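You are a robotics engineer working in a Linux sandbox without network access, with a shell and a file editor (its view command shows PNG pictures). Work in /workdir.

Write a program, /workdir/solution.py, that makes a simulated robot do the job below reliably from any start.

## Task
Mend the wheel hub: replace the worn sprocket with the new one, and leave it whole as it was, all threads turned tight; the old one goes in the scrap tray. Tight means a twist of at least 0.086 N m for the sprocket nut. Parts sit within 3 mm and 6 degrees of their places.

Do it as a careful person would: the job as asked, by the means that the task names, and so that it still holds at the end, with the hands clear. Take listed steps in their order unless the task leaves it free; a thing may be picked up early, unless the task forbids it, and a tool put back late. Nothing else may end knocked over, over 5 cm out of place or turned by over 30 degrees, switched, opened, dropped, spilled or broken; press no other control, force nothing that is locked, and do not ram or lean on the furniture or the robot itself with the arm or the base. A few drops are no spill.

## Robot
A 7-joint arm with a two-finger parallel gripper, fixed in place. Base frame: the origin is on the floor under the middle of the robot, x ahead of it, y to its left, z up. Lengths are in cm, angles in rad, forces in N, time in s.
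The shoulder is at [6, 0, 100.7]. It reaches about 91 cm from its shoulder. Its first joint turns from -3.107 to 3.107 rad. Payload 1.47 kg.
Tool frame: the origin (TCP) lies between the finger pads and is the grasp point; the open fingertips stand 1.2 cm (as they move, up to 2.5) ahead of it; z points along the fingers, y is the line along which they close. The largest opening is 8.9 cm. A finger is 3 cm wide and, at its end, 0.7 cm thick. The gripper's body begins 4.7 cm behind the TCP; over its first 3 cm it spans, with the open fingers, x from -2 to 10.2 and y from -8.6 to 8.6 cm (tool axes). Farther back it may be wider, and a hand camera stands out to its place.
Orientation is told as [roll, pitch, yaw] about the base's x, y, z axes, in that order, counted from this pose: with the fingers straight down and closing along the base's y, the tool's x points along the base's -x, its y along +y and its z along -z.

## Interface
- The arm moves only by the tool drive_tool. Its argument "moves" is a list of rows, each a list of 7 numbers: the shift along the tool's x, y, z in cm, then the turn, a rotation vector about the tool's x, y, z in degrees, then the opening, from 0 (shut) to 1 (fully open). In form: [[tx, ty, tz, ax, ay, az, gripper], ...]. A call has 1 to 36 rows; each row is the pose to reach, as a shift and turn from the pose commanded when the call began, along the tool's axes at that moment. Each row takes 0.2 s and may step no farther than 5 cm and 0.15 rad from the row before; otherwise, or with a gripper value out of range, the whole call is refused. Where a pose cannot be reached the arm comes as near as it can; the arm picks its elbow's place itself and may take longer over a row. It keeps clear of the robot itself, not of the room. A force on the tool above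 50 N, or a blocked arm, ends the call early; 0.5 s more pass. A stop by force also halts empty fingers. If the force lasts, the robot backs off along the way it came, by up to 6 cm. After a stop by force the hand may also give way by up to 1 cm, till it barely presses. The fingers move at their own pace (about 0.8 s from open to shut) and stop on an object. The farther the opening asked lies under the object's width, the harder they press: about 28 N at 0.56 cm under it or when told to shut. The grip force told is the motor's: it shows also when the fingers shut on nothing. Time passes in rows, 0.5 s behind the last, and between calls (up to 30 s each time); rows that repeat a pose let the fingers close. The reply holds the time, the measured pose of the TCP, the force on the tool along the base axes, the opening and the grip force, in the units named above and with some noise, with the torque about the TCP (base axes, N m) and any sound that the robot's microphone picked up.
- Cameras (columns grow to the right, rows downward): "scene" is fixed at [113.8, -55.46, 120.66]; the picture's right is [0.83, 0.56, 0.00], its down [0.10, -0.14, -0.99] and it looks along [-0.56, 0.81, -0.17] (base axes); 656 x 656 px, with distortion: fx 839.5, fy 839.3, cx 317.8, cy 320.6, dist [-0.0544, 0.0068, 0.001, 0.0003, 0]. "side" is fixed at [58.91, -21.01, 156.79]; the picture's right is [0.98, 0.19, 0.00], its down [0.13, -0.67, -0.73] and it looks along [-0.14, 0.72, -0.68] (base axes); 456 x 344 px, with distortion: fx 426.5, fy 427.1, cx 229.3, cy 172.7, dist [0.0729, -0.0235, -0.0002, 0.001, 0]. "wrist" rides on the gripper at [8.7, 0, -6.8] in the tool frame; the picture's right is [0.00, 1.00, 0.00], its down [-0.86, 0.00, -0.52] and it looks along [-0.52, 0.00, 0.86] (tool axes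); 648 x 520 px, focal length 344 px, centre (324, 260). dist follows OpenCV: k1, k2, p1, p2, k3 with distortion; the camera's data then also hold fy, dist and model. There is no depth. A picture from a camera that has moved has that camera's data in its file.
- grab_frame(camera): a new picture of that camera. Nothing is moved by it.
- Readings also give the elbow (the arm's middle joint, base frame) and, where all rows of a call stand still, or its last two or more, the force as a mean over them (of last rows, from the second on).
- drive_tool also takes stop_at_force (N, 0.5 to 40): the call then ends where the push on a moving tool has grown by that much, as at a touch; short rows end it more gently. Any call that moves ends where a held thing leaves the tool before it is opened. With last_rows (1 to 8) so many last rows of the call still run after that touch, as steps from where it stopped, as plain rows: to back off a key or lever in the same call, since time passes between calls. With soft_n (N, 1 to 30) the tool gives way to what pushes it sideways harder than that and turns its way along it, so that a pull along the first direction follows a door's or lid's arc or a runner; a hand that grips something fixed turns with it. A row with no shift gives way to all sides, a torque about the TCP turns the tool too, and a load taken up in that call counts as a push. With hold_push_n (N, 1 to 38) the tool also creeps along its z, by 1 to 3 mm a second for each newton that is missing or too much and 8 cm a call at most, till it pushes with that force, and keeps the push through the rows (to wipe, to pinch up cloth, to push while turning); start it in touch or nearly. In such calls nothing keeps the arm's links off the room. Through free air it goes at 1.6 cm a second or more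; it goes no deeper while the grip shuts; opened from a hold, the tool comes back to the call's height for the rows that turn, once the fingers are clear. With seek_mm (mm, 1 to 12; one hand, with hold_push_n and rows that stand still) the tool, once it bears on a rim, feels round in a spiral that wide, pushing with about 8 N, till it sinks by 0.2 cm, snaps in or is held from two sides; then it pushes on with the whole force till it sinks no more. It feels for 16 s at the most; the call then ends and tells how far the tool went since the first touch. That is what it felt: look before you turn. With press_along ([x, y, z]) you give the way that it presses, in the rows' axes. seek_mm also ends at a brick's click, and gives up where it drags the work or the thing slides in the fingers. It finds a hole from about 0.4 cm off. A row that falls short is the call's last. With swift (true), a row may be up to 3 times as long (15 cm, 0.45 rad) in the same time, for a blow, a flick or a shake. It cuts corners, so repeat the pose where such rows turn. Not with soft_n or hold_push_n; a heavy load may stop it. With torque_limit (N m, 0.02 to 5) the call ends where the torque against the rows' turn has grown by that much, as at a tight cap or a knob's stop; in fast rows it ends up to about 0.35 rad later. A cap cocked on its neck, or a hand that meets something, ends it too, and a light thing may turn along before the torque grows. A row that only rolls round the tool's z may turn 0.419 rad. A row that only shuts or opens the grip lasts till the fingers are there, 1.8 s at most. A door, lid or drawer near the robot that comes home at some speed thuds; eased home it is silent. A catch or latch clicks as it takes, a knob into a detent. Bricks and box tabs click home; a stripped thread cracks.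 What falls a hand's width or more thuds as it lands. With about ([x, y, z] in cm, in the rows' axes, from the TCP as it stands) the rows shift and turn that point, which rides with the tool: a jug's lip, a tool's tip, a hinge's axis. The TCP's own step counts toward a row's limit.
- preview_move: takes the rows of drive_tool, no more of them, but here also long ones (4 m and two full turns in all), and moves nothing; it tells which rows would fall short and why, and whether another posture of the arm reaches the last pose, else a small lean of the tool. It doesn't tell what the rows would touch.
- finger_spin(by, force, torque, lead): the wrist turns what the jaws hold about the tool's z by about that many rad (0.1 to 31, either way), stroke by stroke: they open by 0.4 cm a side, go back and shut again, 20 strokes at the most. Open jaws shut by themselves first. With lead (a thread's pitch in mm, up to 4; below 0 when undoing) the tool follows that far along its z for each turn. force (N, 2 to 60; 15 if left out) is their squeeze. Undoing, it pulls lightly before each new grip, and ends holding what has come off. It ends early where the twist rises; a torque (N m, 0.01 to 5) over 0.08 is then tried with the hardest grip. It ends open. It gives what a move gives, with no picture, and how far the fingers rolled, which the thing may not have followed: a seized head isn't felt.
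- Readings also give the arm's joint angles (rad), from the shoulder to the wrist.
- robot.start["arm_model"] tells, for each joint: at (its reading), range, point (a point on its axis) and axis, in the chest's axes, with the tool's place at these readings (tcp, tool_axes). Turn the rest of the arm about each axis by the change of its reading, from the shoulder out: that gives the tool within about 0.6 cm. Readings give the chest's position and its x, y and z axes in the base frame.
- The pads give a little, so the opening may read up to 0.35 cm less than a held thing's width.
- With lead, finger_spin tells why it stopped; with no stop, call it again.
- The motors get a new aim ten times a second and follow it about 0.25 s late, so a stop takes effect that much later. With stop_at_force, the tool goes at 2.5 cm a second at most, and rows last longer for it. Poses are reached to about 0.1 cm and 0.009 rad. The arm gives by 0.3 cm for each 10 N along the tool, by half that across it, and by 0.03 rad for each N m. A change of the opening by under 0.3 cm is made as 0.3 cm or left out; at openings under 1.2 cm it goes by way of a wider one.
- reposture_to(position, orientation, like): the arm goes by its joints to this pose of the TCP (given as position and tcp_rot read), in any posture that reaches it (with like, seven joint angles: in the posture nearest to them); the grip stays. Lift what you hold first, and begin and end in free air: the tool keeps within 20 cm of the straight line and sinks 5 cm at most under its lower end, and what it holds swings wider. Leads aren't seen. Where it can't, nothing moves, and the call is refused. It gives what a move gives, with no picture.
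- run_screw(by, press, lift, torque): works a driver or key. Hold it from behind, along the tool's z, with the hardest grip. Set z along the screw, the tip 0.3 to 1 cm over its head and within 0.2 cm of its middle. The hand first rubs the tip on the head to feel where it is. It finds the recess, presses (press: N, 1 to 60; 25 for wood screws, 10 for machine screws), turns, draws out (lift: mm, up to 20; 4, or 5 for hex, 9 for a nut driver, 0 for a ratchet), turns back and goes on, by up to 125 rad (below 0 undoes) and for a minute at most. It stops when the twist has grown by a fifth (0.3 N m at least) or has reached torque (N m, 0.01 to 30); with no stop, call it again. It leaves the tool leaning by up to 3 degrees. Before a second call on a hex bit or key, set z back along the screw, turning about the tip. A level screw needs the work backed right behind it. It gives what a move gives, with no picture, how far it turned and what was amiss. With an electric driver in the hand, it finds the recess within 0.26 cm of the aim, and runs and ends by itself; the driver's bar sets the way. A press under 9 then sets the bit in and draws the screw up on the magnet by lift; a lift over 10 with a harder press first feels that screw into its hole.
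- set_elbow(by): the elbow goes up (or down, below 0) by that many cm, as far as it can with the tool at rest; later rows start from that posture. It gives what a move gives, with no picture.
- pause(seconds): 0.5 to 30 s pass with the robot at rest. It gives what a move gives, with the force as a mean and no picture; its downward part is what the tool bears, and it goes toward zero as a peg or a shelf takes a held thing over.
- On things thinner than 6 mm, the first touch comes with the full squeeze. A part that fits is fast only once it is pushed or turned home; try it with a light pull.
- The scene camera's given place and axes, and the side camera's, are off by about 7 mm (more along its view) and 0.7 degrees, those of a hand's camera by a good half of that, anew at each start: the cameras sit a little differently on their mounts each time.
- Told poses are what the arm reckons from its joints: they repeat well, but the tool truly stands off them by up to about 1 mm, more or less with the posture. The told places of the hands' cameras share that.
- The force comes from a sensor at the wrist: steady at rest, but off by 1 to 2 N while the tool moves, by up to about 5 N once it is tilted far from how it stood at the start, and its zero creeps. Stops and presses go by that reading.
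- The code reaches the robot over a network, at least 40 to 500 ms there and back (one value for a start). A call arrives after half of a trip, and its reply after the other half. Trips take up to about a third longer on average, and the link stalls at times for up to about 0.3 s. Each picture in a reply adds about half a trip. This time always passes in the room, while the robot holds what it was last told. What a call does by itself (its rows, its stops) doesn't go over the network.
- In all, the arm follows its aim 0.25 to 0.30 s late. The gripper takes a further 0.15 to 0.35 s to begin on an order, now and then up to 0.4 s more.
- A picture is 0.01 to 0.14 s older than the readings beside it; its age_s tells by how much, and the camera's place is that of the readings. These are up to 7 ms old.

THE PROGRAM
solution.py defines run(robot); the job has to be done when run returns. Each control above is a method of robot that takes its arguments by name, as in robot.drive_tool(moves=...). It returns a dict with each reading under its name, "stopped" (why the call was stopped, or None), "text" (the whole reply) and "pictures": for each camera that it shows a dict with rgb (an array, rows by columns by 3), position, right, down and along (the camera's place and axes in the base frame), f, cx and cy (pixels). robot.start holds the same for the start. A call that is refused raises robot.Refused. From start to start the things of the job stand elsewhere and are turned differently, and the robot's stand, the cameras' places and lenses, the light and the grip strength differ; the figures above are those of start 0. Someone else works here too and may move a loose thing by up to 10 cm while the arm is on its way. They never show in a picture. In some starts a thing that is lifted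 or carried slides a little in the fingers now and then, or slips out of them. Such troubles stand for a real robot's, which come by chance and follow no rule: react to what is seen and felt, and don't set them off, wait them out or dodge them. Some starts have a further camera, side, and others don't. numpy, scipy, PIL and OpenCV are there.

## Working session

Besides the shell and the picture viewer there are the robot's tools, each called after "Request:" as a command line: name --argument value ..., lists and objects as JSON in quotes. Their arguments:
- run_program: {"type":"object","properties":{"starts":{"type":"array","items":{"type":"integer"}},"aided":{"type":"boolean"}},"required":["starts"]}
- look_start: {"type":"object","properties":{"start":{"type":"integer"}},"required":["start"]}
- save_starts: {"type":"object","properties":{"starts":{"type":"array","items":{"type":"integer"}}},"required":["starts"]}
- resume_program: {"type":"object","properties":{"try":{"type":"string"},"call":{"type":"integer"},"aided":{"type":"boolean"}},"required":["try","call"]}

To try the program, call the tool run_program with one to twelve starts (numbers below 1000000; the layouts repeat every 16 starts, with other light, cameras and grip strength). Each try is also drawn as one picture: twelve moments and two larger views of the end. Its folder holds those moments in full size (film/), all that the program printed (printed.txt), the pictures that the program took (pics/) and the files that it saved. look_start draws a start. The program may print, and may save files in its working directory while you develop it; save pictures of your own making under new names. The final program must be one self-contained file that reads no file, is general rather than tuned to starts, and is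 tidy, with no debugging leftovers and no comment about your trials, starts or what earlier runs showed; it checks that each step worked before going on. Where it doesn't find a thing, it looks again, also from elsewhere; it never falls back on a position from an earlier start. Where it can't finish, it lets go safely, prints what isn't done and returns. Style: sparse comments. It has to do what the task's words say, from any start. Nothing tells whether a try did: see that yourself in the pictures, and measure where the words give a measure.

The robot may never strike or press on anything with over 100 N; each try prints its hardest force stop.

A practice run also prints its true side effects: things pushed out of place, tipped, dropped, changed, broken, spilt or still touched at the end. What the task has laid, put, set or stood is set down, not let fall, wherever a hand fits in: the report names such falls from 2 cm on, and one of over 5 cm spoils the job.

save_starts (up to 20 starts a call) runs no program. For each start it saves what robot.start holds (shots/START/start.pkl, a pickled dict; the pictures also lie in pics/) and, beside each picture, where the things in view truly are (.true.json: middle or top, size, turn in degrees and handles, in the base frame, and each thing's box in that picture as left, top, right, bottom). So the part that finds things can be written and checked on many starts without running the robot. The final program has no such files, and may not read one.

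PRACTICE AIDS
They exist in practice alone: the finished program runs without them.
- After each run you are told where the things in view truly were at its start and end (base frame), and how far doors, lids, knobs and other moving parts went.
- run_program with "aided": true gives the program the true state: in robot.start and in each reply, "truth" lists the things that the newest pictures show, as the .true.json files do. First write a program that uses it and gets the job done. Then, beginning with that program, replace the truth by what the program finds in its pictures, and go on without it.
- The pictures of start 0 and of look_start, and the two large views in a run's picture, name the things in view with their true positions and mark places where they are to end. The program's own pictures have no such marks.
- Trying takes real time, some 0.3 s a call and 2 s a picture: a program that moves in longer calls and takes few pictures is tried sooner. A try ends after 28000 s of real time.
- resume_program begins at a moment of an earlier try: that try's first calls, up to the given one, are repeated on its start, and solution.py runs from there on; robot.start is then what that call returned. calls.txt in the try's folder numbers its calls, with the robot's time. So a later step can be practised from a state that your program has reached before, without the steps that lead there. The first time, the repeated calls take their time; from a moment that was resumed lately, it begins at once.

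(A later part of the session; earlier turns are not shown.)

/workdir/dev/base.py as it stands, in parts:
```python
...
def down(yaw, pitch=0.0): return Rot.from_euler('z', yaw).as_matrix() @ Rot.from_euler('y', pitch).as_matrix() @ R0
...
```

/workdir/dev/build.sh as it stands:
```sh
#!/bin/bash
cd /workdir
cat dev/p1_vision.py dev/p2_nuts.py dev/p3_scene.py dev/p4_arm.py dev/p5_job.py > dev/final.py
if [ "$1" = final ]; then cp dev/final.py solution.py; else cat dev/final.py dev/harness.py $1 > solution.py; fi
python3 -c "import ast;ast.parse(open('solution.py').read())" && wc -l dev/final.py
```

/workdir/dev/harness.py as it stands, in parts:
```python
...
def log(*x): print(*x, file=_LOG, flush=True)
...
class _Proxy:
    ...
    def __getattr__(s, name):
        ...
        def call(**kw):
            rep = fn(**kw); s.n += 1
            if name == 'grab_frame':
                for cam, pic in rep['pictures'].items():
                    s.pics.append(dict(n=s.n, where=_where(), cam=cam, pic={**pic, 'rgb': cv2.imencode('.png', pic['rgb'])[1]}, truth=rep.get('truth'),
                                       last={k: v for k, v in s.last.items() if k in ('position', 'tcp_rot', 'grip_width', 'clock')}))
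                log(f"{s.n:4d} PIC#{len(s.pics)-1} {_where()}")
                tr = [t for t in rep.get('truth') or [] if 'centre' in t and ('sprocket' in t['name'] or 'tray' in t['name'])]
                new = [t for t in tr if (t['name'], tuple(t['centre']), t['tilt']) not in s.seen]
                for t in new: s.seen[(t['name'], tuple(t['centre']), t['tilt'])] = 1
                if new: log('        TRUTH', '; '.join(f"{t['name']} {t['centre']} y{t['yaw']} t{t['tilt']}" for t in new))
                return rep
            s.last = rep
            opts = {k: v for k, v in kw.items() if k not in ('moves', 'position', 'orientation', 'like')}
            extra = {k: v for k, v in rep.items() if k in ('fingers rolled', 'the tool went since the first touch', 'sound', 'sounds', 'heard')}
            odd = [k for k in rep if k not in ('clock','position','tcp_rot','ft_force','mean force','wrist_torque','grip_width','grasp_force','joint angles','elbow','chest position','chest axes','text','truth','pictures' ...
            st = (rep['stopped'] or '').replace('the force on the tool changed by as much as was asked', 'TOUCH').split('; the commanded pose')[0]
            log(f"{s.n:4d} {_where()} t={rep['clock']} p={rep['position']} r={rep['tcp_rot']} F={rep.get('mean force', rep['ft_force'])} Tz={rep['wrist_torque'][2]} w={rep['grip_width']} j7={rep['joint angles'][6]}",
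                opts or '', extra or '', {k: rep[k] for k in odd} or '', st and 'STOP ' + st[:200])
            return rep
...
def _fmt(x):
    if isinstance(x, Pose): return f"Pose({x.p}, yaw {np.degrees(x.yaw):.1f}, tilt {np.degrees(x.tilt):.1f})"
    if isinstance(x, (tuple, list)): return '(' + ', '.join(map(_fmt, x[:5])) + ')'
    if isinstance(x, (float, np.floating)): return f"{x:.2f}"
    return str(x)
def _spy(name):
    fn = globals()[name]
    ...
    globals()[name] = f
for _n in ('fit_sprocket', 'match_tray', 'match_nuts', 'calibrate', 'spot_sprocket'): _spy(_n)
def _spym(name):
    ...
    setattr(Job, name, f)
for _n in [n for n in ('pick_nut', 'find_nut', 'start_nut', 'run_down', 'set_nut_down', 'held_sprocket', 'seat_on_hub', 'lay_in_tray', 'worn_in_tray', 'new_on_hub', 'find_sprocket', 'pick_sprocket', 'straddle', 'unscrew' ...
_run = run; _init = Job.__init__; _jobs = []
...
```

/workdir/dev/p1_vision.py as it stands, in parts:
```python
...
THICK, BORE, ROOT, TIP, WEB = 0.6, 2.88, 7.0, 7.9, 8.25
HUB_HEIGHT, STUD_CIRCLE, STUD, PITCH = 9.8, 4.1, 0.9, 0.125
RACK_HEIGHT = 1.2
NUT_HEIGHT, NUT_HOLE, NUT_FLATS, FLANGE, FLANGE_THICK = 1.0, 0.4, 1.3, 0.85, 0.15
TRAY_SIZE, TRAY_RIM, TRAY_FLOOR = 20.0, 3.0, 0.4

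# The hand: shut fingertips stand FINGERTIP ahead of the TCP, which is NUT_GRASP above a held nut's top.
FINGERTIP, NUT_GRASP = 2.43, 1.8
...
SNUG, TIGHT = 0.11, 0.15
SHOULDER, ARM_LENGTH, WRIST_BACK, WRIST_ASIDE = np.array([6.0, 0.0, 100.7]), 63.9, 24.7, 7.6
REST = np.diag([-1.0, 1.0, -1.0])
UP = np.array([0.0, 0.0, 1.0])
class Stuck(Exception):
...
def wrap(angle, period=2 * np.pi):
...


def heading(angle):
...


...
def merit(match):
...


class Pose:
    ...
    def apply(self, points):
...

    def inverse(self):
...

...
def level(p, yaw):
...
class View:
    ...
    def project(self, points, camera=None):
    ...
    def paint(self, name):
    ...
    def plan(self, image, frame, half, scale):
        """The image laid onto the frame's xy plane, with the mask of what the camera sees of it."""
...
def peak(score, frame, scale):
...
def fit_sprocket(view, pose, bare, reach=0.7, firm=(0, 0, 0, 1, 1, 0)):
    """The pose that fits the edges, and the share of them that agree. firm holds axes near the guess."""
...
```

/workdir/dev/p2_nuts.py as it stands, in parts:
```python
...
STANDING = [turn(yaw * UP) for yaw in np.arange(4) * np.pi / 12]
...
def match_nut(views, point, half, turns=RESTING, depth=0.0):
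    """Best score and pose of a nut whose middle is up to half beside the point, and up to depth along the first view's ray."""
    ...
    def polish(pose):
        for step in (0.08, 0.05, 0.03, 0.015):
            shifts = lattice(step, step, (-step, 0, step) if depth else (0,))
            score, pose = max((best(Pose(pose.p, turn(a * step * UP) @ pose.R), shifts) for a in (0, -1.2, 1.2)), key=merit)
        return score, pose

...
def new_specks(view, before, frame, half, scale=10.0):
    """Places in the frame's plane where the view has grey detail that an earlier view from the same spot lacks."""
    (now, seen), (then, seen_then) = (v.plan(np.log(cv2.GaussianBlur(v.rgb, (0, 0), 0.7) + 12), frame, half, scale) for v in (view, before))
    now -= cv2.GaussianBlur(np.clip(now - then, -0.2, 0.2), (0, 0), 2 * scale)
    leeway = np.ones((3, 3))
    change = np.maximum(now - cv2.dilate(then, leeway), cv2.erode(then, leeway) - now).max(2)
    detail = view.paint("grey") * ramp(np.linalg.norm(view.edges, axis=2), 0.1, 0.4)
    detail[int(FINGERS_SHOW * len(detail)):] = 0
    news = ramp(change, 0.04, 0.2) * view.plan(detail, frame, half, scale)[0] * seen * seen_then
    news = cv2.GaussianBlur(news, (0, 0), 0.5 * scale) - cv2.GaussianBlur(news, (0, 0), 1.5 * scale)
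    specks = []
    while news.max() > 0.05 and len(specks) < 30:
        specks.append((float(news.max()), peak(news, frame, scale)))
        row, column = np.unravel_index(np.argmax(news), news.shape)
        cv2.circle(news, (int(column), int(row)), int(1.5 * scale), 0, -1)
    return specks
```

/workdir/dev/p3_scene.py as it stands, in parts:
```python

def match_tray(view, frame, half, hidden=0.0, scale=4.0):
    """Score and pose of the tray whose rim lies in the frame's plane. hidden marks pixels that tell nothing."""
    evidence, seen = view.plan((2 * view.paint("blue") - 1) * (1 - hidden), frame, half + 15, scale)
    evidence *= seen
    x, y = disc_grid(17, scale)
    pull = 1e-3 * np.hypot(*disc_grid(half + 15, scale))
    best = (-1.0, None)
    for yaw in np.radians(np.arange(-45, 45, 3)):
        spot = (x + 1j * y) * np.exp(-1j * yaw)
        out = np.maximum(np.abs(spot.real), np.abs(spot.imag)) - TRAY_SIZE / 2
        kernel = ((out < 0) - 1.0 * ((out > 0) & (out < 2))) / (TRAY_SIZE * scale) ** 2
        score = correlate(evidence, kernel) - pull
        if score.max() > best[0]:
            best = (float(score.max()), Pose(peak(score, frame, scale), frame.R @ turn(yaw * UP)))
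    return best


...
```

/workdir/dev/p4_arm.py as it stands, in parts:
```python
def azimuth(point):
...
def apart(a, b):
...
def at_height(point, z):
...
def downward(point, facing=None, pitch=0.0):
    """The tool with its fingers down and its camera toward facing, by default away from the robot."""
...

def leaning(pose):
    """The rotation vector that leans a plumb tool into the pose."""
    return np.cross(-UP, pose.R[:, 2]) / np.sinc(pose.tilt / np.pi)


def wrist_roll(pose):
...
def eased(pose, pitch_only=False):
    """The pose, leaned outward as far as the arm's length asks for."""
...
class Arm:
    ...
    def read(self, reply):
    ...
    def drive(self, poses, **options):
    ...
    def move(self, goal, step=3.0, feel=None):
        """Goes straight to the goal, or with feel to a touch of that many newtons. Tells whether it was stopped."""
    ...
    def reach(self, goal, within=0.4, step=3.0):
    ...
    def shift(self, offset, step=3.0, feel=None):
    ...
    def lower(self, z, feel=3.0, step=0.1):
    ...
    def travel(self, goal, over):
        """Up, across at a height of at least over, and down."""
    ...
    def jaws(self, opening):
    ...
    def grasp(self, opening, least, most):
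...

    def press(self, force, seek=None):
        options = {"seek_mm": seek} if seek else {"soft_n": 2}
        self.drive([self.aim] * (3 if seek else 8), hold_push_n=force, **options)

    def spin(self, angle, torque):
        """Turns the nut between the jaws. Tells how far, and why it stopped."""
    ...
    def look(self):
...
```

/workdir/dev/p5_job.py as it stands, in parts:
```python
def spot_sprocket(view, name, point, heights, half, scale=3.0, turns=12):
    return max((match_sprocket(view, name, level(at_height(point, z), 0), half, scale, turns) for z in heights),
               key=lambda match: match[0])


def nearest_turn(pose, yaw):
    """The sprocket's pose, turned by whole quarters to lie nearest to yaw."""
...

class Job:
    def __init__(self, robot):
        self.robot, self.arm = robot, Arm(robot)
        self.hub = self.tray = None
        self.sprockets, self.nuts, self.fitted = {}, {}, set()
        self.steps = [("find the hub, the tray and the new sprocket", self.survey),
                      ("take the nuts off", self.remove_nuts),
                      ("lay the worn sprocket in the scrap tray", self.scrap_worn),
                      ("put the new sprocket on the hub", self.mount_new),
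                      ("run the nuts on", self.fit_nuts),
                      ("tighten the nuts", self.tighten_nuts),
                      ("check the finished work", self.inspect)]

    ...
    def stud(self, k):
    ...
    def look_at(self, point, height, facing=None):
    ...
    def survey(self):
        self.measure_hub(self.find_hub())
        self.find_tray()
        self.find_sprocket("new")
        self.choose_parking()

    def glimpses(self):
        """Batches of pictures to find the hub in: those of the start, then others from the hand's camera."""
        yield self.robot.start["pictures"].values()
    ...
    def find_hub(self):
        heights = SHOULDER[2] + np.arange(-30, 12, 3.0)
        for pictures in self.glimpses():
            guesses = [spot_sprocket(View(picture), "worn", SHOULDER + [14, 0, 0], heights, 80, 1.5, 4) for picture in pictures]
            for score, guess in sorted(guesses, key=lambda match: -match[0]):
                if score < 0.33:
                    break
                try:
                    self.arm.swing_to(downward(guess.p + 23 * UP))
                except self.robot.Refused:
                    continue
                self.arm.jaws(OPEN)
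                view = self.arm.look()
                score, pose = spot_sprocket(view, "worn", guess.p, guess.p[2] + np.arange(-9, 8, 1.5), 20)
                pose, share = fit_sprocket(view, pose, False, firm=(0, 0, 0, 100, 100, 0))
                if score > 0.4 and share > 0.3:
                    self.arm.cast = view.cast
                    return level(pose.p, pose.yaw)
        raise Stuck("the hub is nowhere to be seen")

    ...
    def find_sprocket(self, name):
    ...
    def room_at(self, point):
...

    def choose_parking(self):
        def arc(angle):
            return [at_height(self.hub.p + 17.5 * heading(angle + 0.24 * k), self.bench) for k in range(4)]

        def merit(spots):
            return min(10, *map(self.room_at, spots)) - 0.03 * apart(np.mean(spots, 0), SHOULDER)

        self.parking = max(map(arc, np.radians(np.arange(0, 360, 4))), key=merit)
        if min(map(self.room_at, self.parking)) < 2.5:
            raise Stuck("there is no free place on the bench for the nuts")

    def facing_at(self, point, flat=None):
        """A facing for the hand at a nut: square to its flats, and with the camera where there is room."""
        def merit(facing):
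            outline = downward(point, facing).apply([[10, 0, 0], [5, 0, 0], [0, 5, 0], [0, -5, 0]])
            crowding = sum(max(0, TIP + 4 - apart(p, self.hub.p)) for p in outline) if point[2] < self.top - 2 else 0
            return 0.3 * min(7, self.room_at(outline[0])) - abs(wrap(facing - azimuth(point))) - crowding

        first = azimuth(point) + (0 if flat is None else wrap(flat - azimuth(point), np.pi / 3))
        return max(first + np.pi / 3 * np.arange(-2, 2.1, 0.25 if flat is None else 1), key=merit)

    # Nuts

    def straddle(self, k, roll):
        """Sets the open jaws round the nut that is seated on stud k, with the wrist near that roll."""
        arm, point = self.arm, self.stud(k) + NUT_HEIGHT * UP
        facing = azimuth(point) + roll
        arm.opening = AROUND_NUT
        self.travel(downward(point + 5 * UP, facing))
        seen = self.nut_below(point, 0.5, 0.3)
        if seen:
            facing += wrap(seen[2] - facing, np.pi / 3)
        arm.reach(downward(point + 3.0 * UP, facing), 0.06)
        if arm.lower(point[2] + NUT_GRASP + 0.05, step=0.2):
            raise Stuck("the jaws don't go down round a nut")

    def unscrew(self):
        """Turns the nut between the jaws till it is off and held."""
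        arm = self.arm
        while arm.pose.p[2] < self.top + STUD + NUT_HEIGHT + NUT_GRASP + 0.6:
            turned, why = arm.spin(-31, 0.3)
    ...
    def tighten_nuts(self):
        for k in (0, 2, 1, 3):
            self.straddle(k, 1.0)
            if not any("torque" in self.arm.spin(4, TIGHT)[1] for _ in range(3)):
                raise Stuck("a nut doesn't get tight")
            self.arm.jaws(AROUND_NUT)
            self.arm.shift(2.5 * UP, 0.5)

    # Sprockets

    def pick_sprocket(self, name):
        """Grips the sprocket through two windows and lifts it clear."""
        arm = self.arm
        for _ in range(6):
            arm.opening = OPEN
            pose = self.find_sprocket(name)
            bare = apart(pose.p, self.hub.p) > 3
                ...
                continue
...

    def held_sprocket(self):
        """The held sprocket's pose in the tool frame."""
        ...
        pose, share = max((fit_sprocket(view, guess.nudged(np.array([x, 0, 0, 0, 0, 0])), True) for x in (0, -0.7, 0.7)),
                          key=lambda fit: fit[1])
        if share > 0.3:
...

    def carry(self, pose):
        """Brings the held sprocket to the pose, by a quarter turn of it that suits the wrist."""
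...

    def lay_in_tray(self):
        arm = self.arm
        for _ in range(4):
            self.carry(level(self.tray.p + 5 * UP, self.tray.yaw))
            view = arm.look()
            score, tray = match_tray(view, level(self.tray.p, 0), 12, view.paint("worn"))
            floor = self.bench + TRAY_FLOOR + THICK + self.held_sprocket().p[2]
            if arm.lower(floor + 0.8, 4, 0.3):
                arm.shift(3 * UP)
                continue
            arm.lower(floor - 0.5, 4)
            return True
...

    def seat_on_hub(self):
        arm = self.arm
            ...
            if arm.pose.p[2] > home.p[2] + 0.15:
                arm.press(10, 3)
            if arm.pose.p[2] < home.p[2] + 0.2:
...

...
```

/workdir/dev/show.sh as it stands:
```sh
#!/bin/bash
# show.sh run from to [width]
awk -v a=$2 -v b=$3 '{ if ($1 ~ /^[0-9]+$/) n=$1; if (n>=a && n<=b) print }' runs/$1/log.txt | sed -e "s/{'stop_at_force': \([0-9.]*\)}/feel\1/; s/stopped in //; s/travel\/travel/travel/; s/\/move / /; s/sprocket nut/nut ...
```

```bash
cd /workdir; python3 - <<'E'
s=open('dev/p1_vision.py').read()
a=s.index("# The hand:"); b=s.index("SHOULDER, ARM")
s=s[:a]+'''# The hand: shut fingertips stand FINGERTIP ahead of the TCP, which is NUT_GRASP above a held nut's middle.
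FINGERTIP, FINGER_WIDTH, NUT_GRASP = 2.43, 3.0, 2.3
HAND = np.array([*product((-1.5, -0.5, 0.5, 1.5), (-2.2, -1.5, 1.5, 2.2), (2.3, 0)), *product((-2, 2), (-6, 0, 6), (-4.7, -8)),
                 *product((-4, 4), (-5, 0, 5), (-9, -14, -20)), *product((6, 10.2), (-3, 3), (-4.7, -9))])
FINGERS_SHOW = 0.6
OPEN, AROUND_NUT, ON_SPROCKET, SHUT = 1.0, 0.35, 0.8, 0.0
SNUG, TIGHT = 0.11, 0.15
TIPPING = 1.08
'''+s[b:]
open('dev/p1_vision.py','w').write(s)

s=open('dev/p3_scene.py').read()
s=s.replace('''def match_tray(view, frame, half, hidden=0.0, scale=4.0):
    """Score and pose of the tray whose rim lies in the frame's plane. hidden marks pixels that tell nothing."""
    evidence, seen = view.plan((2 * view.paint("blue") - 1) * (1 - hidden), frame, half + 15, scale)''','''def match_tray(view, frame, half, scale=4.0):
    """Score and pose of the tray whose rim lies in the frame's plane."""
    evidence, seen = view.plan(2 * view.paint("blue") - 1, frame, half + 15, scale)''')
open('dev/p3_scene.py','w').write(s)

s=open('dev/p4_arm.py').read()
s=s.replace('''def leaning(pose):''','''def backed(tool, distance):
    return Pose(tool.apply([0, 0, -distance]), tool.R)


def leaning(pose):''')
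s=s.replace('''    def press(self, force, seek=None):
        options = {"seek_mm": seek} if seek else {"soft_n": 2}
        self.drive([self.aim] * (3 if seek else 8), hold_push_n=force, **options)
''','''    def seek(self, force):
        self.drive([self.aim] * 3, hold_push_n=force, seek_mm=3)
''')
open('dev/p4_arm.py','w').write(s)

s=open('dev/p5_job.py').read()
s=s.replace("key=lambda match: match[0]","key=merit").replace("sorted(guesses, key=lambda match: -match[0])","sorted(guesses, key=merit, reverse=True)").replace("key=lambda fit: fit[1]","key=lambda fit: fit[1]")
s=s.replace("self.sprockets, self.nuts, self.fitted = {}, {}, set()","self.sprockets, self.nuts = {}, {}")
s=s.replace('''                      ("put the new sprocket on the hub"''','''                      ("gather the nuts", self.gather_nuts),
                      ("put the new sprocket on the hub"''')
s=s.replace('''        self.choose_parking()

''','''        self.choose_parking()
        self.record_surroundings()

''',1)
a=s.index("    def choose_parking"); b=s.index("    # Sprockets")
s=s[:a]+'''    def choose_parking(self):
        def arc(angle):
            return [at_height(self.hub.p + 17.5 * heading(angle + 0.24 * k), self.bench) for k in range(4)]

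        def worth(spots):
            return min(10, *map(self.room_at, spots)) - 0.03 * apart(np.mean(spots, 0), SHOULDER)

        self.parking = max(map(arc, np.radians(np.arange(0, 360, 4))), key=worth)
        if min(map(self.room_at, self.parking)) < 2.5:
            raise Stuck("there is no free place on the bench for the nuts")

    def record_surroundings(self):
        """Views of the bench without loose nuts, against which a stray one shows."""
        parking, hub = np.mean(self.parking, 0), self.hub.p
        self.stations = []
        for point, pitch in ((parking, 0), (parking, 0.5), (hub, 0), (hub - 18 * heading(azimuth(hub)), 0), (self.tray.p, 0.3), (hub, 0.5)):
            tool = downward(at_height(point, self.top + 12), pitch=pitch)
            self.travel(tool)
            self.stations.append((tool, self.arm.look()))

    # Loose nuts. self.nuts holds the middle of each nut whose place is known.

    def awkwardness(self, tool, k):
        """Rates a pose of the hand at nut k: by what it would run into, by clutter near its camera, by the wrist's roll."""
        aim = tool.apply([0, 0, FINGERTIP])
        posts = [(self.hub.p, BORE), *((self.stud(j) + UP, NUT_HOLE) for j in range(4) if apart(self.stud(j), aim) > 0.6),
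                 *((p + 0.5 * UP, FLANGE) for j, p in self.nuts.items() if j != k)]
        points, clutter = tool.apply(HAND), 0
        if aim[2] < self.top - 3:
            posts.append((self.hub.p, TIP))
            clutter = 7 - min(7, self.room_at(tool.apply([10, 0, 0])))
        sunk = sum(max(0, np.minimum(radius + 0.4 - np.hypot(*(points - top)[:, :2].T), top[2] + 0.1 - points[:, 2]).max())
                   for top, radius in posts)
        roll = abs(wrist_roll(tool))
        return 4 * sunk + 0.1 * clutter + 0.3 * roll + 3 * (roll > 2.9)

    def examine(self, k, point, view):
        """Score and pose of the nut that the view shows near the point, after close looks from three sides."""
        low = apart(point, self.hub.p) > 15 or point[2] > self.top - 3
        height = 6 if low else self.top + 3.5 - point[2]
        facings = sorted(azimuth(point) + np.arange(-2, 4) * np.pi / 3 - 0.3,
                         key=lambda facing: self.awkwardness(downward(point + 2 * UP, facing), k))
        views = [view] + [self.look_at(point, height, facing) for facing in sorted(facings[:3])]
        return match_nut(views, point, 0.7, depth=1.0)

    def leads(self, k):
        """Places where nut k may be, in batches, each with the view that shows it."""
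        if k in self.nuts:
            view = self.look_at(self.nuts[k], max(10, self.top + 3.5 - self.nuts[k][2]))
            score, nut = match_nut([view], self.nuts[k], 1.5)
            yield view, [nut.p] if score > 0.3 else []
        for tool, before in self.stations:
            self.travel(tool)
            view, points = self.arm.look(), []
            for speck in new_specks(view, before, level(at_height(self.hub.p, self.bench + 1.5), 0), 45):
                raised = speck + (view.camera.p - speck) * (self.top - 0.2 - speck[2]) / (view.camera.p[2] - speck[2])
                points.append(raised if apart(raised, self.hub.p) < TIP else speck)
            others = [view.project(p) for j, p in self.nuts.items() if j != k]
            yield view, [p for p in points if all(np.linalg.norm(view.project(p) - uv) > 14 for uv in others)][:5]

    def parked_nut(self, k):
        """The pose of nut k, if it stands where it was set down."""
        if k in self.nuts and apart(self.nuts[k], self.parking[k]) < 2:
            score, nut = match_nut([self.look_at(self.nuts[k], 7)], self.nuts[k], 1.0)
            if score > 0.48 and stands(nut):
                self.nuts[k] = nut.p
                return nut
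        return None

    def find_nut(self, k, misses):
        """The pose of nut k, wherever and however it lies. Places where a grip has missed count less."""
        found, examined = [(0.3, None)], []
        for view, points in self.leads(k):
            for point in points:
                if any(np.linalg.norm(point - p) < 1.0 for p in examined):
                    continue
                examined.append(point)
                score, nut = self.examine(k, point, view)
                doubts = sum(apart(nut.p, p) < 1.0 for p in misses)
                doubts += 3 * any(apart(nut.p, self.stud(j)) < 1.0 for j in range(4)) * (not stands(nut))
                doubts += 10 * any(np.linalg.norm(nut.p - p) < 0.9 for j, p in self.nuts.items() if j != k)
                found.append((score - 0.05 * doubts, nut))
                if merit(found[-1]) > 0.38:
                    return nut
        nut = max(found, key=merit)[1]
        if nut is None:
            raise Stuck("a nut can't be found")
        return nut

    def grips(self, k, nut):
        """Poses for the hand at the nut, best first, each with the pitch at which to set the nut down.

        A nut that doesn't stand is taken by its flange near the fingers' corner, so that pitching the hand tips it up.
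        """
        lying = abs(nut.R[2, 2]) < 0.9
        first = np.arctan2(nut.R[1, 2], nut.R[0, 2]) if lying else nut.yaw
        support = nut.p[2] - (0.75 if lying else NUT_HEIGHT / 2)
        options = []
        for n, pitch, offset in product(range(6), (0, -0.15, -0.3), (0, 0.45) if stands(nut) else (0.45,)):
            facing = first + n * np.pi / 3
            R = eased(downward(nut.p + 4 * UP, facing, pitch)).R
            rise = max(0.1 + FINGER_WIDTH / 2 * abs(R[2, 0]) + 2 * abs(R[2, 1]), 0.35 * stands(nut))
            tool = backed(Pose(at_height(nut.p + offset * heading(facing), support + rise), R), FINGERTIP)
            tips = not stands(nut) and not (lying and n)
            cost = self.awkwardness(tool, k) + 3 * rise + 2 * tool.tilt + 2 * offset + 1.5 * (lying and not tips)
            options.append((cost, tool, TIPPING if tips else np.arcsin(R[2, 0])))
        return [option[1:] for option in sorted(options, key=merit)]

    def grip_nut(self, nut, tool):
        """Tells where the nut sits in the hand, or None where the fingers have got nothing."""
        arm = self.arm
        arm.opening = AROUND_NUT
        self.travel(backed(tool, 9 if tool.tilt > 0.05 else 4))
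        if not arm.move(backed(tool, 2), 0.5, feel=4):
            score, seen = match_nut([arm.look()], nut.p, 0.8, [nut.R])
            if score > 0.36:
                tool, nut = Pose(tool.p + seen.p - nut.p, tool.R), seen
            if score > 0.36 or not stands(nut):
                arm.reach(backed(tool, 1.8), 0.08)
                arm.move(tool, 0.2, feel=3)
                if arm.pose.p[2] < tool.p[2] + 0.4 and arm.grasp(SHUT, 0.85, 2.0):
                    return arm.pose.inverse().apply(nut.p)
        arm.jaws(AROUND_NUT)
        arm.move(backed(tool, 9), 1.0)
        return None

    def take_nut(self, k):
        """Takes up nut k upright and square in the fingers, if need be by way of its parking place.
        Tells where it sits in the hand."""
        arm, misses = self.arm, []
        for _ in range(12):
            arm.opening = OPEN
            nut = self.parked_nut(k) or self.find_nut(k, misses)
            self.nuts[k] = nut.p
            tool, pitch = self.grips(k, nut)[sum(apart(nut.p, p) < 1.0 for p in misses)]
            in_hand = self.grip_nut(nut, tool)
            if in_hand is None:
                misses.append(nut.p)
                continue
            square = stands(nut) and arm.width < 1.45 and tool.tilt < 0.03 and abs(in_hand[0]) < 0.2
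            if square:
                score, seen = match_nut([arm.look()], nut.p, 0.6, STANDING)
                in_hand = arm.pose.inverse().apply(seen.p) if score > 0.4 else in_hand
            if arm.move(backed(arm.aim, 1.2), 0.2, feel=10):
                if stands(nut) and any(apart(nut.p, self.stud(j)) < 0.4 for j in range(4)):
                    self.unscrew()
                    square = False
                else:
                    misses.append(nut.p)
                    arm.jaws(AROUND_NUT)
                    arm.move(backed(tool, 9), 1.0)
                    continue
            if square:
                return in_hand
            arm.move(backed(tool, 9))
            self.park_nut(k, pitch)
        raise Stuck("a nut can't be picked up")

    def park_nut(self, k, pitch=0.0):
        """Sets the held nut down at its parking place."""
        arm, spot = self.arm, self.parking[k]
        tips = spot + FINGER_WIDTH / 2 * abs(np.sin(pitch)) * UP
        tool = min((backed(downward(tips, azimuth(spot) + roll, pitch), FINGERTIP) for roll in np.arange(-1.5, 1.6, 0.25)),
                   key=lambda pose: self.awkwardness(pose, k))
        self.travel(Pose(tool.p + 3 * UP, tool.R))
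        if not arm.lower(tool.p[2] + 1.0, step=0.4) and not arm.lower(tool.p[2] - 0.5):
            raise Stuck("there is no bench under the nut")
        arm.jaws(AROUND_NUT)
        self.nuts[k] = spot + NUT_HEIGHT / 2 * UP
        arm.shift(3 * UP, 1.0)

    def persist(self, k, attempt):
        """Repeats the attempt on nut k till it succeeds, also where the nut slips out of the fingers."""
        for again in range(6):
            try:
                if attempt(k, again):
                    return
            except Slipped:
                self.arm.jaws(AROUND_NUT)
                self.nuts[k] = self.arm.pose.apply([0, 0, NUT_GRASP])
                self.arm.shift(3 * UP)
        raise Stuck("a nut doesn't get to its place")

    def gather_nut(self, k, again):
        if self.parked_nut(k):
            return True
        self.take_nut(k)
        self.park_nut(k)
        return False

    def gather_nuts(self):
        for k in range(4):
            self.persist(k, self.gather_nut)

    # Nuts on their studs

    def straddle(self, k, roll):
        """Sets the open jaws round the nut on stud k, with the wrist near that roll. Tells whether it looks seated."""
        arm, point = self.arm, self.stud(k) + NUT_HEIGHT / 2 * UP
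        arm.opening = AROUND_NUT
        facing = azimuth(point) + roll
        score, nut = match_nut([self.look_at(point, 5.5, facing)], point, 0.6, STANDING)
        if score > 0.4:
            facing += wrap(nut.yaw - facing, np.pi / 3)
        arm.reach(downward(point + 3.5 * UP, facing), 0.06)
        if arm.lower(point[2] + NUT_GRASP + 0.05, step=0.2):
            raise Stuck("the jaws don't go down round a nut")
        return score > 0.4 and apart(nut.p, point) < 0.25

    def unscrew(self):
        """Turns the nut between the jaws till it is off and held."""
        arm = self.arm
        while arm.pose.p[2] < self.top + STUD + NUT_GRASP + 1.1:
            turned, why = arm.spin(-31, 0.3)
            if "come off" in why:
                break
            if turned < 0.5:
                raise Stuck("a nut won't turn")
        if not arm.grasp(SHUT, 1.0, 1.9):
            raise Slipped
        if arm.shift(1.2 * UP, 0.2, feel=8):
            raise Stuck("a nut won't come off its stud")

    def remove_nut(self, k, again):
        if again:
            return self.gather_nut(k, again)
        self.straddle(k, -1.2)
        self.unscrew()
        self.park_nut(k)
        return True

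    def remove_nuts(self):
        """A nut that is off but out of reach for now is left till the sprocket is out of the way."""
        self.nuts = {k: self.stud(k) + NUT_HEIGHT / 2 * UP for k in range(4)}
        for k in CROSSWISE:
            try:
                self.persist(k, self.remove_nut)
            except Stuck:
                if self.arm.held or apart(self.nuts[k], self.stud(k)) < 0.5:
                    raise

    def start_nut(self, k, in_hand):
        """Sets the held nut on stud k, unless it has shifted in the fingers."""
        arm, tip = self.arm, self.stud(k) + (STUD + NUT_HEIGHT / 2) * UP
        R = downward(tip, azimuth(tip) + 1.2).R
        tool = Pose(tip - R @ in_hand, R)
        self.travel(backed(tool, 0.9))
        score, nut = match_nut([arm.look()], arm.pose.apply(in_hand), 0.8, STANDING)
        if score < 0.4 or np.linalg.norm(arm.pose.inverse().apply(nut.p) - in_hand) > 0.12:
            return False
        arm.reach(backed(tool, 0.4), 0.06)
        if not arm.lower(tool.p[2] - 0.6):
            return False
        if arm.pose.p[2] > tool.p[2] - 0.02 or apart(arm.pose.p, tool.p) > 0.12:
            arm.seek(8)
        return True

    def run_down(self):
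        """Turns the started nut on. Tells whether it got snug at the thread's end."""
        arm, start, total = self.arm, self.arm.pose.p[2], 0.0
        while total < 2 * np.pi * (STUD + 0.1) / PITCH:
            turned, why = arm.spin(31, SNUG)
            total += max(turned, 5)
            if "torque" in why:
                return start - arm.pose.p[2] > STUD / 2
        return False

    def fit_nut(self, k, again):
        if not self.start_nut(k, self.take_nut(k)):
            self.park_nut(k)
            return False
        self.nuts[k] = self.stud(k) + NUT_HEIGHT / 2 * UP
        snug = self.run_down()
        self.arm.jaws(AROUND_NUT)
        self.arm.shift(2.5 * UP, 0.5)
        return snug

    def fit_nuts(self):
        for k in CROSSWISE:
            self.persist(k, self.fit_nut)

    def tighten_nuts(self):
        for k in CROSSWISE:
            seated = self.straddle(k, 1.0)
            tight = any("torque" in self.arm.spin(4, TIGHT)[1] for _ in range(3))
            self.arm.jaws(AROUND_NUT)
            self.arm.shift(2.5 * UP, 0.5)
            if not (seated and tight):
                raise Stuck("a nut isn't tight on its seat")

'''+s[b:]
s=s.replace("arm.press(10, 3)","arm.seek(10)")
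s=s.replace('''class Job:''','''def stands(nut):
    return nut.R[2, 2] > 0.9


class Job:''')
open('dev/p5_job.py','w').write(s)
s=open('dev/p2_nuts.py').read()
s=s.replace("specks.append((float(news.max()), peak(news, frame, scale)))","specks.append(peak(news, frame, scale))").replace("news.max() > 0.05","news.max() > 0.15")
s=s.replace("an earlier view from the same spot lacks.","an earlier view from the same spot lacks, plainest first.")
open('dev/p2_nuts.py','w').write(s)
s=open('dev/p1_vision.py').read()
s=s.replace("TRAY_SIZE, TRAY_RIM","CROSSWISE = (0, 2, 1, 3)\nTRAY_SIZE, TRAY_RIM",1)
open('dev/p1_vision.py','w').write(s)
s=open('dev/harness.py').read()
s=s.replace("'match_nuts'","'match_nut', 'new_specks'").replace("('pick_nut', 'find_nut',","('take_nut', 'grip_nut', 'parked_nut', 'park_nut', 'examine', 'find_nut',")
s=s.replace('''tilt {np.degrees(x.tilt):.1f})"''','''tilt {np.degrees(np.arccos(np.clip(x.R[2, 2], -1, 1))):.1f})"''')
s=s.replace("    return str(x)\n","    return 'view' if isinstance(x, View) else str(x)\n")
open('dev/harness.py','w').write(s)
E
dev/build.sh
```

```text
1132 dev/final.py
```

```bash
cd /workdir; python3 - <<'E'
s=open('dev/p5_job.py').read()
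s=s.replace('''        if k in self.nuts and apart(self.nuts[k], self.parking[k]) < 2:
            score, nut = match_nut([self.look_at(self.nuts[k], 7)], self.nuts[k], 1.0)
''','''        point = self.parking[k] + NUT_HEIGHT / 2 * UP
        if apart(self.nuts[k], point) < 2:
            score, nut = match_nut([self.look_at(point, 7)], point, 1.5)
''')
s=s.replace('''        if k in self.nuts:
            view = self.look_at(self.nuts[k], max(10, self.top + 3.5 - self.nuts[k][2]))
            score, nut = match_nut([view], self.nuts[k], 1.5)
            yield view, [nut.p] if score > 0.3 else []
''','''        view = self.look_at(self.nuts[k], max(10, self.top + 3.5 - self.nuts[k][2]))
        score, nut = match_nut([view], self.nuts[k], 1.5)
        yield view, [nut.p] if score > 0.3 else []
''')
s=s.replace("holds the middle of each nut whose place is known.","holds where each nut's middle was last known to be.")
a=s.index("    def pick_sprocket"); b=s.index("    def held_sprocket")
s=s[:a]+'''    def grip_sprocket(self, name):
        """Grips the sprocket through two opposite windows, as deep as the fingers go."""
        arm = self.arm
        arm.opening = OPEN
        pose = self.find_sprocket(name)
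        pose = nearest_turn(levelled(pose), azimuth(pose.p))
        hover = pose.inverse() * eased(pose * downward(3.2 * UP, 0), pitch_only=True)
        self.travel(pose * hover)
        seen, share = fit_sprocket(arm.look(), pose, apart(pose.p, self.hub.p) > 3, 0.4)
        if share < 0.4 or apart(seen.p, pose.p) > 0.5:
            return False
        pose = levelled(seen)
        arm.reach(pose * Pose(2.0 * UP, hover.R), 0.07)
        if arm.move(pose * Pose((0.25 + FINGER_WIDTH / 2 * np.sin(hover.tilt)) * UP, hover.R), 0.15, feel=3):
            arm.shift(0.12 * UP)
        self.in_hand = arm.pose.inverse() * pose
        return (pose.inverse() * arm.pose).p[2] < 1.05 and arm.grasp(ON_SPROCKET, WEB - 0.35, WEB + 0.3)

    def turn_on_rest(self, pose):
        """Turns the held sprocket by an eighth, which brings its windows clear of the rest's rails."""
        arm = self.arm
        swing = -np.sign(wrist_roll(arm.pose)) * np.pi / 4
        arm.shift(1.0 * UP, 0.2)
        arm.move(level(pose.p + 1.0 * UP, pose.yaw + swing) * self.in_hand.inverse())
        arm.lower(arm.pose.p[2] - 2.0, 4)

    def pick_sprocket(self, name):
        arm, turned = self.arm, False
        for _ in range(7):
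            if self.grip_sprocket(name):
                pose = arm.pose * self.in_hand
                on_rest = abs(pose.p[2] - self.bench - RACK_HEIGHT - THICK) < 0.6 and pose.tilt < 0.06
                if on_rest and self.in_hand.p[2] > 0.7 and not turned:
                    turned = True
                    self.turn_on_rest(pose)
                elif not arm.shift(2.2 * UP, 0.2, feel=15):
                    return
            arm.jaws(OPEN)
            arm.shift(4 * UP, 1.0)
        raise Stuck(f"the {name} sprocket can't be picked up")

'''+s[b:]
a=s.index("    def lay_in_tray"); b=s.index("    def seat_on_hub")
s=s[:a]+'''    def lay_in_tray(self):
        """Where the tray's rim is in the way, the sprocket goes back on the hub, which frees the camera to find the tray."""
        arm = self.arm
        self.carry(level(self.tray.p + 3 * UP, self.tray.yaw))
        floor = self.bench + TRAY_FLOOR + THICK + self.held_sprocket().p[2]
        if arm.lower(floor + 1.2, 3, 0.3):
            return self.seat_on_hub()
        arm.lower(floor - 0.5, 4)
        return True

'''+s[b:]
s=s.replace('''def stands(nut):''','''def levelled(pose):
    return level(pose.p, pose.yaw) if pose.tilt < 0.06 else pose


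def stands(nut):''')
open('dev/p5_job.py','w').write(s)
E
cat > dev/x_rec.py <<'E'

def _exp(robot):
    job = Job(robot); arm = job.arm
    job.survey()
    rng = np.random.default_rng(int(abs(job.hub.p[0] * 1e5)))
    job.nuts = {k: job.stud(k) + 0.5 * UP for k in range(4)}
    k = min(range(4), key=lambda k: apart(job.stud(k), job.parking[1]))
    job.straddle(k, -1.2); job.unscrew()
    away = heading(np.array(np.arctan2(*(job.parking[3] + job.parking[2] - 2 * job.hub.p)[1::-1])))
    n = 0
    while robot.last['clock'] < 800:
        n += 1
        r = rng.choice([12.5, 15, 18, 21])
        spot = at_height(job.hub.p + r * away, job.bench) + np.r_[rng.uniform(-2, 2, 2), 0]
        h = rng.uniform(4.5, 7) if r > 14 else 13
        job.travel(downward(spot + h * UP, pitch=rng.uniform(0.9, 1.1) if r > 14 else 0.8))
        arm.jaws(AROUND_NUT); job.nuts[k] = arm.pose.apply([0, 0, NUT_GRASP]); arm.shift(3 * UP)
        log('DROP', n, spot, h)
        try: job.take_nut(k); log('RECOVERED', n)
        except Slipped: log('SLIPPED'); arm.jaws(AROUND_NUT); job.take_nut(k)
    job.park_nut(k); job.parked_nut(k)
    job.pick_sprocket('new'); job.held_sprocket(); arm.lower(job.bench, 4); arm.jaws(OPEN)
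    arm.rise(job.top + 12)
_run = _exp
E
sed -i "s/('sprocket' in t\['name'\] or 'tray' in t\['name'\])/('sprocket' in t['name'] or 'tray' in t['name'])/" dev/harness.py; dev/build.sh dev/x_rec.py
```

```text
1149 dev/final.py
```

Request:
run_program --starts '[212,213,214,215]' --aided true

```text
start 212: the program ran to its end; ended at 890 s after 437 calls; force stops 0; side effects: none; picture: runs/015_start212/film.png
truly, at the start (base frame, cm): new sprocket middle [49.1, 57.6, 81.5], turned 0.0 degrees; sprocket nut middle [58.9, 32.9, 90.3], turned -45.0 degrees; sprocket nut middle [54.8, 37.0, 90.3], turned -45.0 degrees; sprocket nut middle [50.7, 32.9, 90.3], turned -45.0 degrees; sprocket nut middle [54.8, 28.8, 90.3], turned -45.0 degrees; worn sprocket middle [54.8, 32.9, 89.5], turned -45.0 degrees; scrap tray top [35.0, 43.5, 80.4], turned -45.0 degrees
truly, at the end (base frame, cm): new sprocket middle [49.1, 57.6, 81.5], turned 0.0 degrees; sprocket nut middle [58.9, 32.9, 90.3], turned -45.0 degrees; sprocket nut middle [54.8, 37.0, 90.3], turned -45.0 degrees; sprocket nut middle [50.7, 32.9, 90.3], turned -45.0 degrees; sprocket nut middle [62.9, 17.5, 80.8], turned 18.0 degrees; worn sprocket middle [54.8, 32.9, 89.5], turned -45.0 degrees; scrap tray top [35.0, 43.5, 80.4], turned -45.0 degrees; scrap tray middle [35.0, 43.5, 81.5], turned -45.0 degrees; sprocket rest middle [49.1, 57.6, 80.6], turned -45.0 degrees
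Traceback (most recent call last):
  File "solution.py", line 1214, in run
    try: _run(p)
         ~~~~^^^
  File "solution.py", line 1237, in _exp
    try: job.take_nut(k); log('RECOVERED', n)
         ~~~~~~~~~~~~^^^
  File "solution.py", line 1204, in f
    try: r = fn(self, *a, **k)
             ~~^^^^^^^^^^^^^^^
  File "solution.py", line 870, in take_nut
    raise Stuck("a nut can't be picked up")
<run_path>.Stuck: a nut can't be picked up

start 213: the program ran to its end; ended at 302 s after 89 calls; force stops 0; side effects: hub nut3 is still touched; picture: runs/015_start213/film.png
truly, at the start (base frame, cm): new sprocket middle [42.1, 50.6, 81.5], turned 0.0 degrees; sprocket nut middle [51.8, 25.8, 90.3], turned -45.0 degrees; sprocket nut middle [47.7, 29.9, 90.3], turned -45.0 degrees; sprocket nut middle [43.6, 25.8, 90.3], turned -45.0 degrees; sprocket nut middle [47.7, 21.7, 90.3], turned -45.0 degrees; worn sprocket middle [47.7, 25.8, 89.5], turned -45.0 degrees; scrap tray top [27.9, 36.4, 80.4], turned -45.0 degrees; scrap tray middle [27.9, 36.4, 81.5], turned -45.0 degrees; sprocket rest middle [42.1, 50.6, 80.6], turned -45.0 degrees
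truly, at the end (base frame, cm): new sprocket middle [42.1, 50.6, 81.5], turned 0.0 degrees; sprocket nut middle [51.8, 25.8, 90.3], turned -45.0 degrees; sprocket nut middle [47.7, 29.9, 90.3], turned -45.0 degrees; sprocket nut middle [43.6, 25.8, 90.3], turned -45.0 degrees; sprocket nut middle [64.3, 19.3, 86.4], turned 67.0 degrees; worn sprocket middle [47.7, 25.8, 89.5], turned -45.0 degrees; scrap tray top [27.9, 36.4, 80.4], turned -45.0 degrees; sprocket rest middle [42.1, 50.6, 80.6], turned -45.0 degrees; wheel hub leaflet middle [69.0, 57.9, 93.3], turned -54.0 degrees; scrap tray middle [27.9, 36.4, 81.5], turned -45.0 degrees; wire hook middle [103.9, 22.5, 80.2], turned -45.0 degrees
Traceback (most recent call last):
  File "solution.py", line 1214, in run
    try: _run(p)
         ~~~~^^^
  File "solution.py", line 1234, in _exp
    job.travel(downward(spot + h * UP, pitch=rng.uniform(0.9, 1.1) if r > 14 else 0.8))
    ~~~~~~~~~~^^^^^^^^^^^^^^^^^^^^^^^^^^^^^^^^^^^^^^^^^^^^^^^^^^^^^^^^^^^^^^^^^^^^^^^^^
  File "solution.py", line 600, in travel
    self.arm.travel(goal, self.top + 5.5)
    ~~~~~~~~~~~~~~~^^^^^^^^^^^^^^^^^^^^^^
  File "solution.py", line 520, in travel
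    self.reach(goal)
    ~~~~~~~~~~^^^^^^
  File "solution.py", line 497, in reach
    raise Stuck("something is in the arm's way")
<run_path>.Stuck: something is in the arm's way

start 214: the program ran to its end; ended at 1054 s after 538 calls; force stops 0; side effects: none; picture: runs/015_start214/film.png
truly, at the start (base frame, cm): new sprocket middle [49.1, 50.6, 81.5], turned 0.0 degrees; sprocket nut middle [58.9, 25.8, 90.3], turned -45.0 degrees; sprocket nut middle [54.8, 29.9, 90.3], turned -45.0 degrees; sprocket nut middle [50.7, 25.8, 90.3], turned -45.0 degrees; sprocket nut middle [54.8, 21.7, 90.3], turned -45.0 degrees; worn sprocket middle [54.8, 25.8, 89.5], turned -45.0 degrees; scrap tray top [35.0, 36.4, 80.4], turned -45.0 degrees
truly, at the end (base frame, cm): new sprocket middle [49.1, 50.6, 81.5], turned -45.0 degrees; sprocket nut middle [58.9, 25.8, 90.3], turned -45.0 degrees; sprocket nut middle [54.8, 29.9, 90.3], turned -45.0 degrees; sprocket nut middle [50.7, 25.8, 90.3], turned -45.0 degrees; sprocket nut middle [66.5, 12.7, 80.5], turned -153.0 degrees; worn sprocket middle [54.8, 25.8, 89.5], turned -45.0 degrees; scrap tray top [35.0, 36.4, 80.4], turned -45.0 degrees; sprocket rest middle [49.1, 50.5, 80.6], turned -45.0 degrees; scrap tray middle [35.0, 36.4, 81.5], turned -45.0 degrees; wheel hub leaflet middle [75.5, 57.2, 93.3], turned -39.0 degrees

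start 215: the program ran to its end; ended at 1038 s after 516 calls; force stops 0; side effects: none; picture: runs/015_start215/film.png
truly, at the start (base frame, cm): new sprocket middle [49.1, 50.6, 81.5], turned 0.0 degrees; sprocket nut middle [58.9, 25.8, 90.3], turned -45.0 degrees; sprocket nut middle [54.8, 29.9, 90.3], turned -45.0 degrees; sprocket nut middle [50.7, 25.8, 90.3], turned -45.0 degrees; sprocket nut middle [54.8, 21.7, 90.3], turned -45.0 degrees; worn sprocket middle [54.8, 25.8, 89.5], turned -45.0 degrees; scrap tray top [35.0, 36.4, 80.4], turned -45.0 degrees; scrap tray middle [35.0, 36.4, 81.5], turned -45.0 degrees; sprocket rest middle [49.1, 50.6, 80.6], turned -45.0 degrees
truly, at the end (base frame, cm): new sprocket middle [49.1, 50.6, 81.5], turned 0.0 degrees; sprocket nut middle [58.9, 25.8, 90.3], turned -45.0 degrees; sprocket nut middle [54.8, 29.9, 90.3], turned -45.0 degrees; sprocket nut middle [50.7, 25.8, 90.3], turned -45.0 degrees; sprocket nut middle [63.5, 10.6, 80.5], turned -20.0 degrees; worn sprocket middle [54.8, 25.8, 89.5], turned -45.0 degrees; scrap tray top [35.0, 36.4, 80.4], turned -45.0 degrees; scrap tray middle [35.0, 36.4, 81.5], turned -45.0 degrees; sprocket rest middle [49.1, 50.6, 80.6], turned -45.0 degrees
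Traceback (most recent call last):
  File "solution.py", line 1214, in run
    try: _run(p)
         ~~~~^^^
  File "solution.py", line 1237, in _exp
    try: job.take_nut(k); log('RECOVERED', n)
         ~~~~~~~~~~~~^^^
  File "solution.py", line 1204, in f
    try: r = fn(self, *a, **k)
             ~~^^^^^^^^^^^^^^^
  File "solution.py", line 870, in take_nut
    raise Stuck("a nut can't be picked up")
<run_path>.Stuck: a nut can't be picked up
```

```bash
cd /workdir; cat > dev/brief.sh <<'E'
#!/bin/bash
grep -h "DROP\|RECOVERED\|SLIPPED\|== \(find_nut\|grip_nut\|park_nut\|parked_nut\)\|!!\|TRUTH.*nut" runs/$1/log.txt | sed -e 's/sprocket nut/nut/g; s/== //; s/^ *//; s/Pose(//g; s/  */ /g' | cut -c1-${2:-170}
E
chmod +x dev/brief.sh; dev/brief.sh 015_start212 | head -70; dev/show.sh 015_start213 84 90 330
```

```text
TRUTH new sprocket [49.1, 57.6, 81.5] y0.0 t0; nut [58.9, 32.9, 90.3] y-45.0 t0; nut [54.8, 37.0, 90.3] y-45.0 t0; nut [50.7, 32.9, 90.3] y-45.0 t0; nut [54.8, 28.8, 90.3
DROP 1 [66.644 16.259 80.029] 6.582230111911442
parked_nut (2) -> None
TRUTH nut [78.8, 20.6, 80.8] y23.0 t103
find_nut (2, ()) -> [78.854 20.466 80.904], yaw 27.0, tilt 103.1)
grip_nut ([78.854 20.466 80.904], yaw 27.0, tilt 103.1), [78.79 20.539 83.006], yaw 27.3, tilt 168.5)) -> [-0.322 0.045 2.076]
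park_nut (2, 0.20) -> None
TRUTH nut [63.0, 17.6, 80.8] y13.0 t103
parked_nut (2) -> None
find_nut (2, ()) -> [63.022 17.5 80.814], yaw 12.9, tilt 103.1)
grip_nut ([63.022 17.5 80.814], yaw 12.9, tilt 103.1), [63.46 17.601 82.594], yaw 12.9, tilt 180.0)) -> [-0.395 0.007 1.797]
park_nut (2, 0.00) -> None
TRUTH nut [63.0, 17.5, 80.8] y17.0 t103
parked_nut (2) -> None
find_nut (2, ()) -> [63.096 17.391 80.814], yaw 17.1, tilt 103.1)
grip_nut ([63.096 17.391 80.814], yaw 17.1, tilt 103.1), [63.527 17.523 82.594], yaw 17.1, tilt 180.0)) -> [-0.444 -0.035 1.745]
park_nut (2, 0.00) -> None
TRUTH nut [63.0, 17.4, 80.8] y16.0 t103
parked_nut (2) -> None
find_nut (2, ()) -> [63.041 17.351 80.844], yaw 15.0, tilt 103.1)
grip_nut ([63.041 17.351 80.844], yaw 15.0, tilt 103.1), [63.476 17.467 82.624], yaw 15.0, tilt 180.0)) -> [-0.491 0.002 1.776]
park_nut (2, 0.00) -> None
TRUTH nut [62.9, 17.5, 80.8] y18.0 t103
parked_nut (2) -> None
find_nut (2, ()) -> [62.948 17.371 80.814], yaw 17.1, tilt 103.1)
grip_nut ([62.948 17.371 80.814], yaw 17.1, tilt 103.1), [63.378 17.503 82.594], yaw 17.1, tilt 180.0)) -> [-0.48 -0.002 1.855]
park_nut (2, 0.00) -> None
parked_nut (2) -> None
find_nut (2, ()) -> [62.997 17.381 80.824], yaw 17.1, tilt 103.1)
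grip_nut ([62.997 17.381 80.824], yaw 17.1, tilt 103.1), [63.427 17.513 82.604], yaw 17.1, tilt 180.0)) -> [-0.445 0.027 1.816]
park_nut (2, 0.00) -> None
parked_nut (2) -> None
find_nut (2, ()) -> [63.076 17.404 80.799], yaw 17.1, tilt 103.1)
grip_nut ([63.076 17.404 80.799], yaw 17.1, tilt 103.1), [63.507 17.536 82.579], yaw 17.1, tilt 180.0)) -> [-0.451 0.012 1.818]
park_nut (2, 0.00) -> None
parked_nut (2) -> None
find_nut (2, ()) -> [63.076 17.46 80.794], yaw 17.1, tilt 103.1)
grip_nut ([63.076 17.46 80.794], yaw 17.1, tilt 103.1), [63.506 17.592 82.574], yaw 17.1, tilt 180.0)) -> [-0.407 -0.003 1.785]
park_nut (2, 0.00) -> None
parked_nut (2) -> None
find_nut (2, ()) -> [63.075 17.498 80.809], yaw 17.4, tilt 103.1)
grip_nut ([63.075 17.498 80.809], yaw 17.4, tilt 103.1), [63.505 17.632 82.589], yaw 17.4, tilt 180.0)) -> [-0.492 -0.014 1.819]
park_nut (2, 0.00) -> None
parked_nut (2) -> None
find_nut (2, ()) -> [62.998 17.414 80.814], yaw 15.0, tilt 103.1)
grip_nut ([62.998 17.414 80.814], yaw 15.0, tilt 103.1), [63.432 17.53 82.594], yaw 15.0, tilt 180.0)) -> [-0.394 -0.001 1.766]
park_nut (2, 0.00) -> None
parked_nut (2) -> None
find_nut (2, ()) -> [63.021 17.39 80.814], yaw 16.0, tilt 103.1)
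grip_nut ([63.021 17.39 80.814], yaw 16.0, tilt 103.1), [63.454 17.514 82.594], yaw 16.0, tilt 180.0)) -> [-0.472 -0.004 1.777]
park_nut (2, 0.00) -> None
parked_nut (2) -> None
find_nut (2, ()) -> [63.009 17.425 80.794], yaw 16.0, tilt 103.1)
grip_nut ([63.009 17.425 80.794], yaw 16.0, tilt 103.1), [63.441 17.549 82.574], yaw 16.0, tilt 180.0)) -> [-0.485 0.011 1.763]
park_nut (2, 0.00) -> None
!! take_nut (2,) Stuck("a nut can't be picked up")
try: job.take_nut(k); log('RECOVERED', n)
  84 travel/rise t=292.9 p=[73.99, 11.1, 95.43] r=[0.016, -0.012, -0.786] F=[-0.6, 0.1, -0.5] Tz=0.0 w=1.32 j7=-2.079    
  85 travel/reach t=297.1 p=[61.85, 18.96, 95.2] r=[0.005, 1.059, -2.808] F=[-0.6, 0.4, -1.0] Tz=-0.06 w=1.32 j7=-0.178    
  86 travel/reach t=298.6 p=[62.33, 18.78, 87.28] r=[-0.033, 1.044, -2.843] F=[3.5, -2.0, 12.6] Tz=0.08 w=1.32 j7=-0.208    
  87 travel/reach t=299.6 p=[62.3, 18.73, 87.23] r=[-0.035, 1.039, -2.85] F=[7.9, -4.3, 25.3] Tz=0.13 w=1.32 j7=-0.209    
  88 travel/reach t=300.6 p=[62.38, 18.67, 87.47] r=[-0.023, 1.068, -2.845] F=[12.3, -6.1, 35.7] Tz=0.16 w=1.32 j7=-0.215    
  89 travel/reach t=302.1 p=[62.4, 18.62, 87.49] r=[-0.019, 1.073, -2.843] F=[-0.2, -0.3, -0.1] Tz=0.0 w=1.32 j7=-0.213   {'stops so far': 1} STOP row 2: the arm was blocked (hand on something outside)
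Traceback (most recent call last):
  File "solution.py", line 1214, in run
    try: _run(p)
         ~~~~^^^
  File "solution.py", line 1234, in _exp
    job.travel(downward(spot + h * UP, pitch=rng.uniform(0.9, 1.1) if r > 14 else 0.8))
    ~~~~~~~~~~^^^^^^^^^^^^^^^^^^^^^^^^^^^^^^^^^^^^^^^^^^^^^^^^^^^^^^^^^^^^^^^^^^^^^^^^^
  File "solution.py", line 600, in travel
    self.arm.travel(goal, self.top + 5.5)
    ~~~~~~~~~~~~~~~^^^^^^^^^^^^^^^^^^^^^^
  File "solution.py", line 520, in travel
    self.reach(goal)
    ~~~~~~~~~~^^^^^^
  File "solution.py", line 497, in reach
    raise Stuck("something is in the arm's way")
<run_path>.Stuck: something is in the arm's way

wall 441.9744086265564 cpu 8.658473642 hub Pose([47.722 25.802 89.79 ], yaw 44.9, tilt 0.0) parking [array([54.277,  9.576, 79.99 ]), array([57.946, 11.6  , 79.99 ]), array([61.029, 14.437, 79.99 ]), array([63.349, 17.926, 79.99 ])]
```

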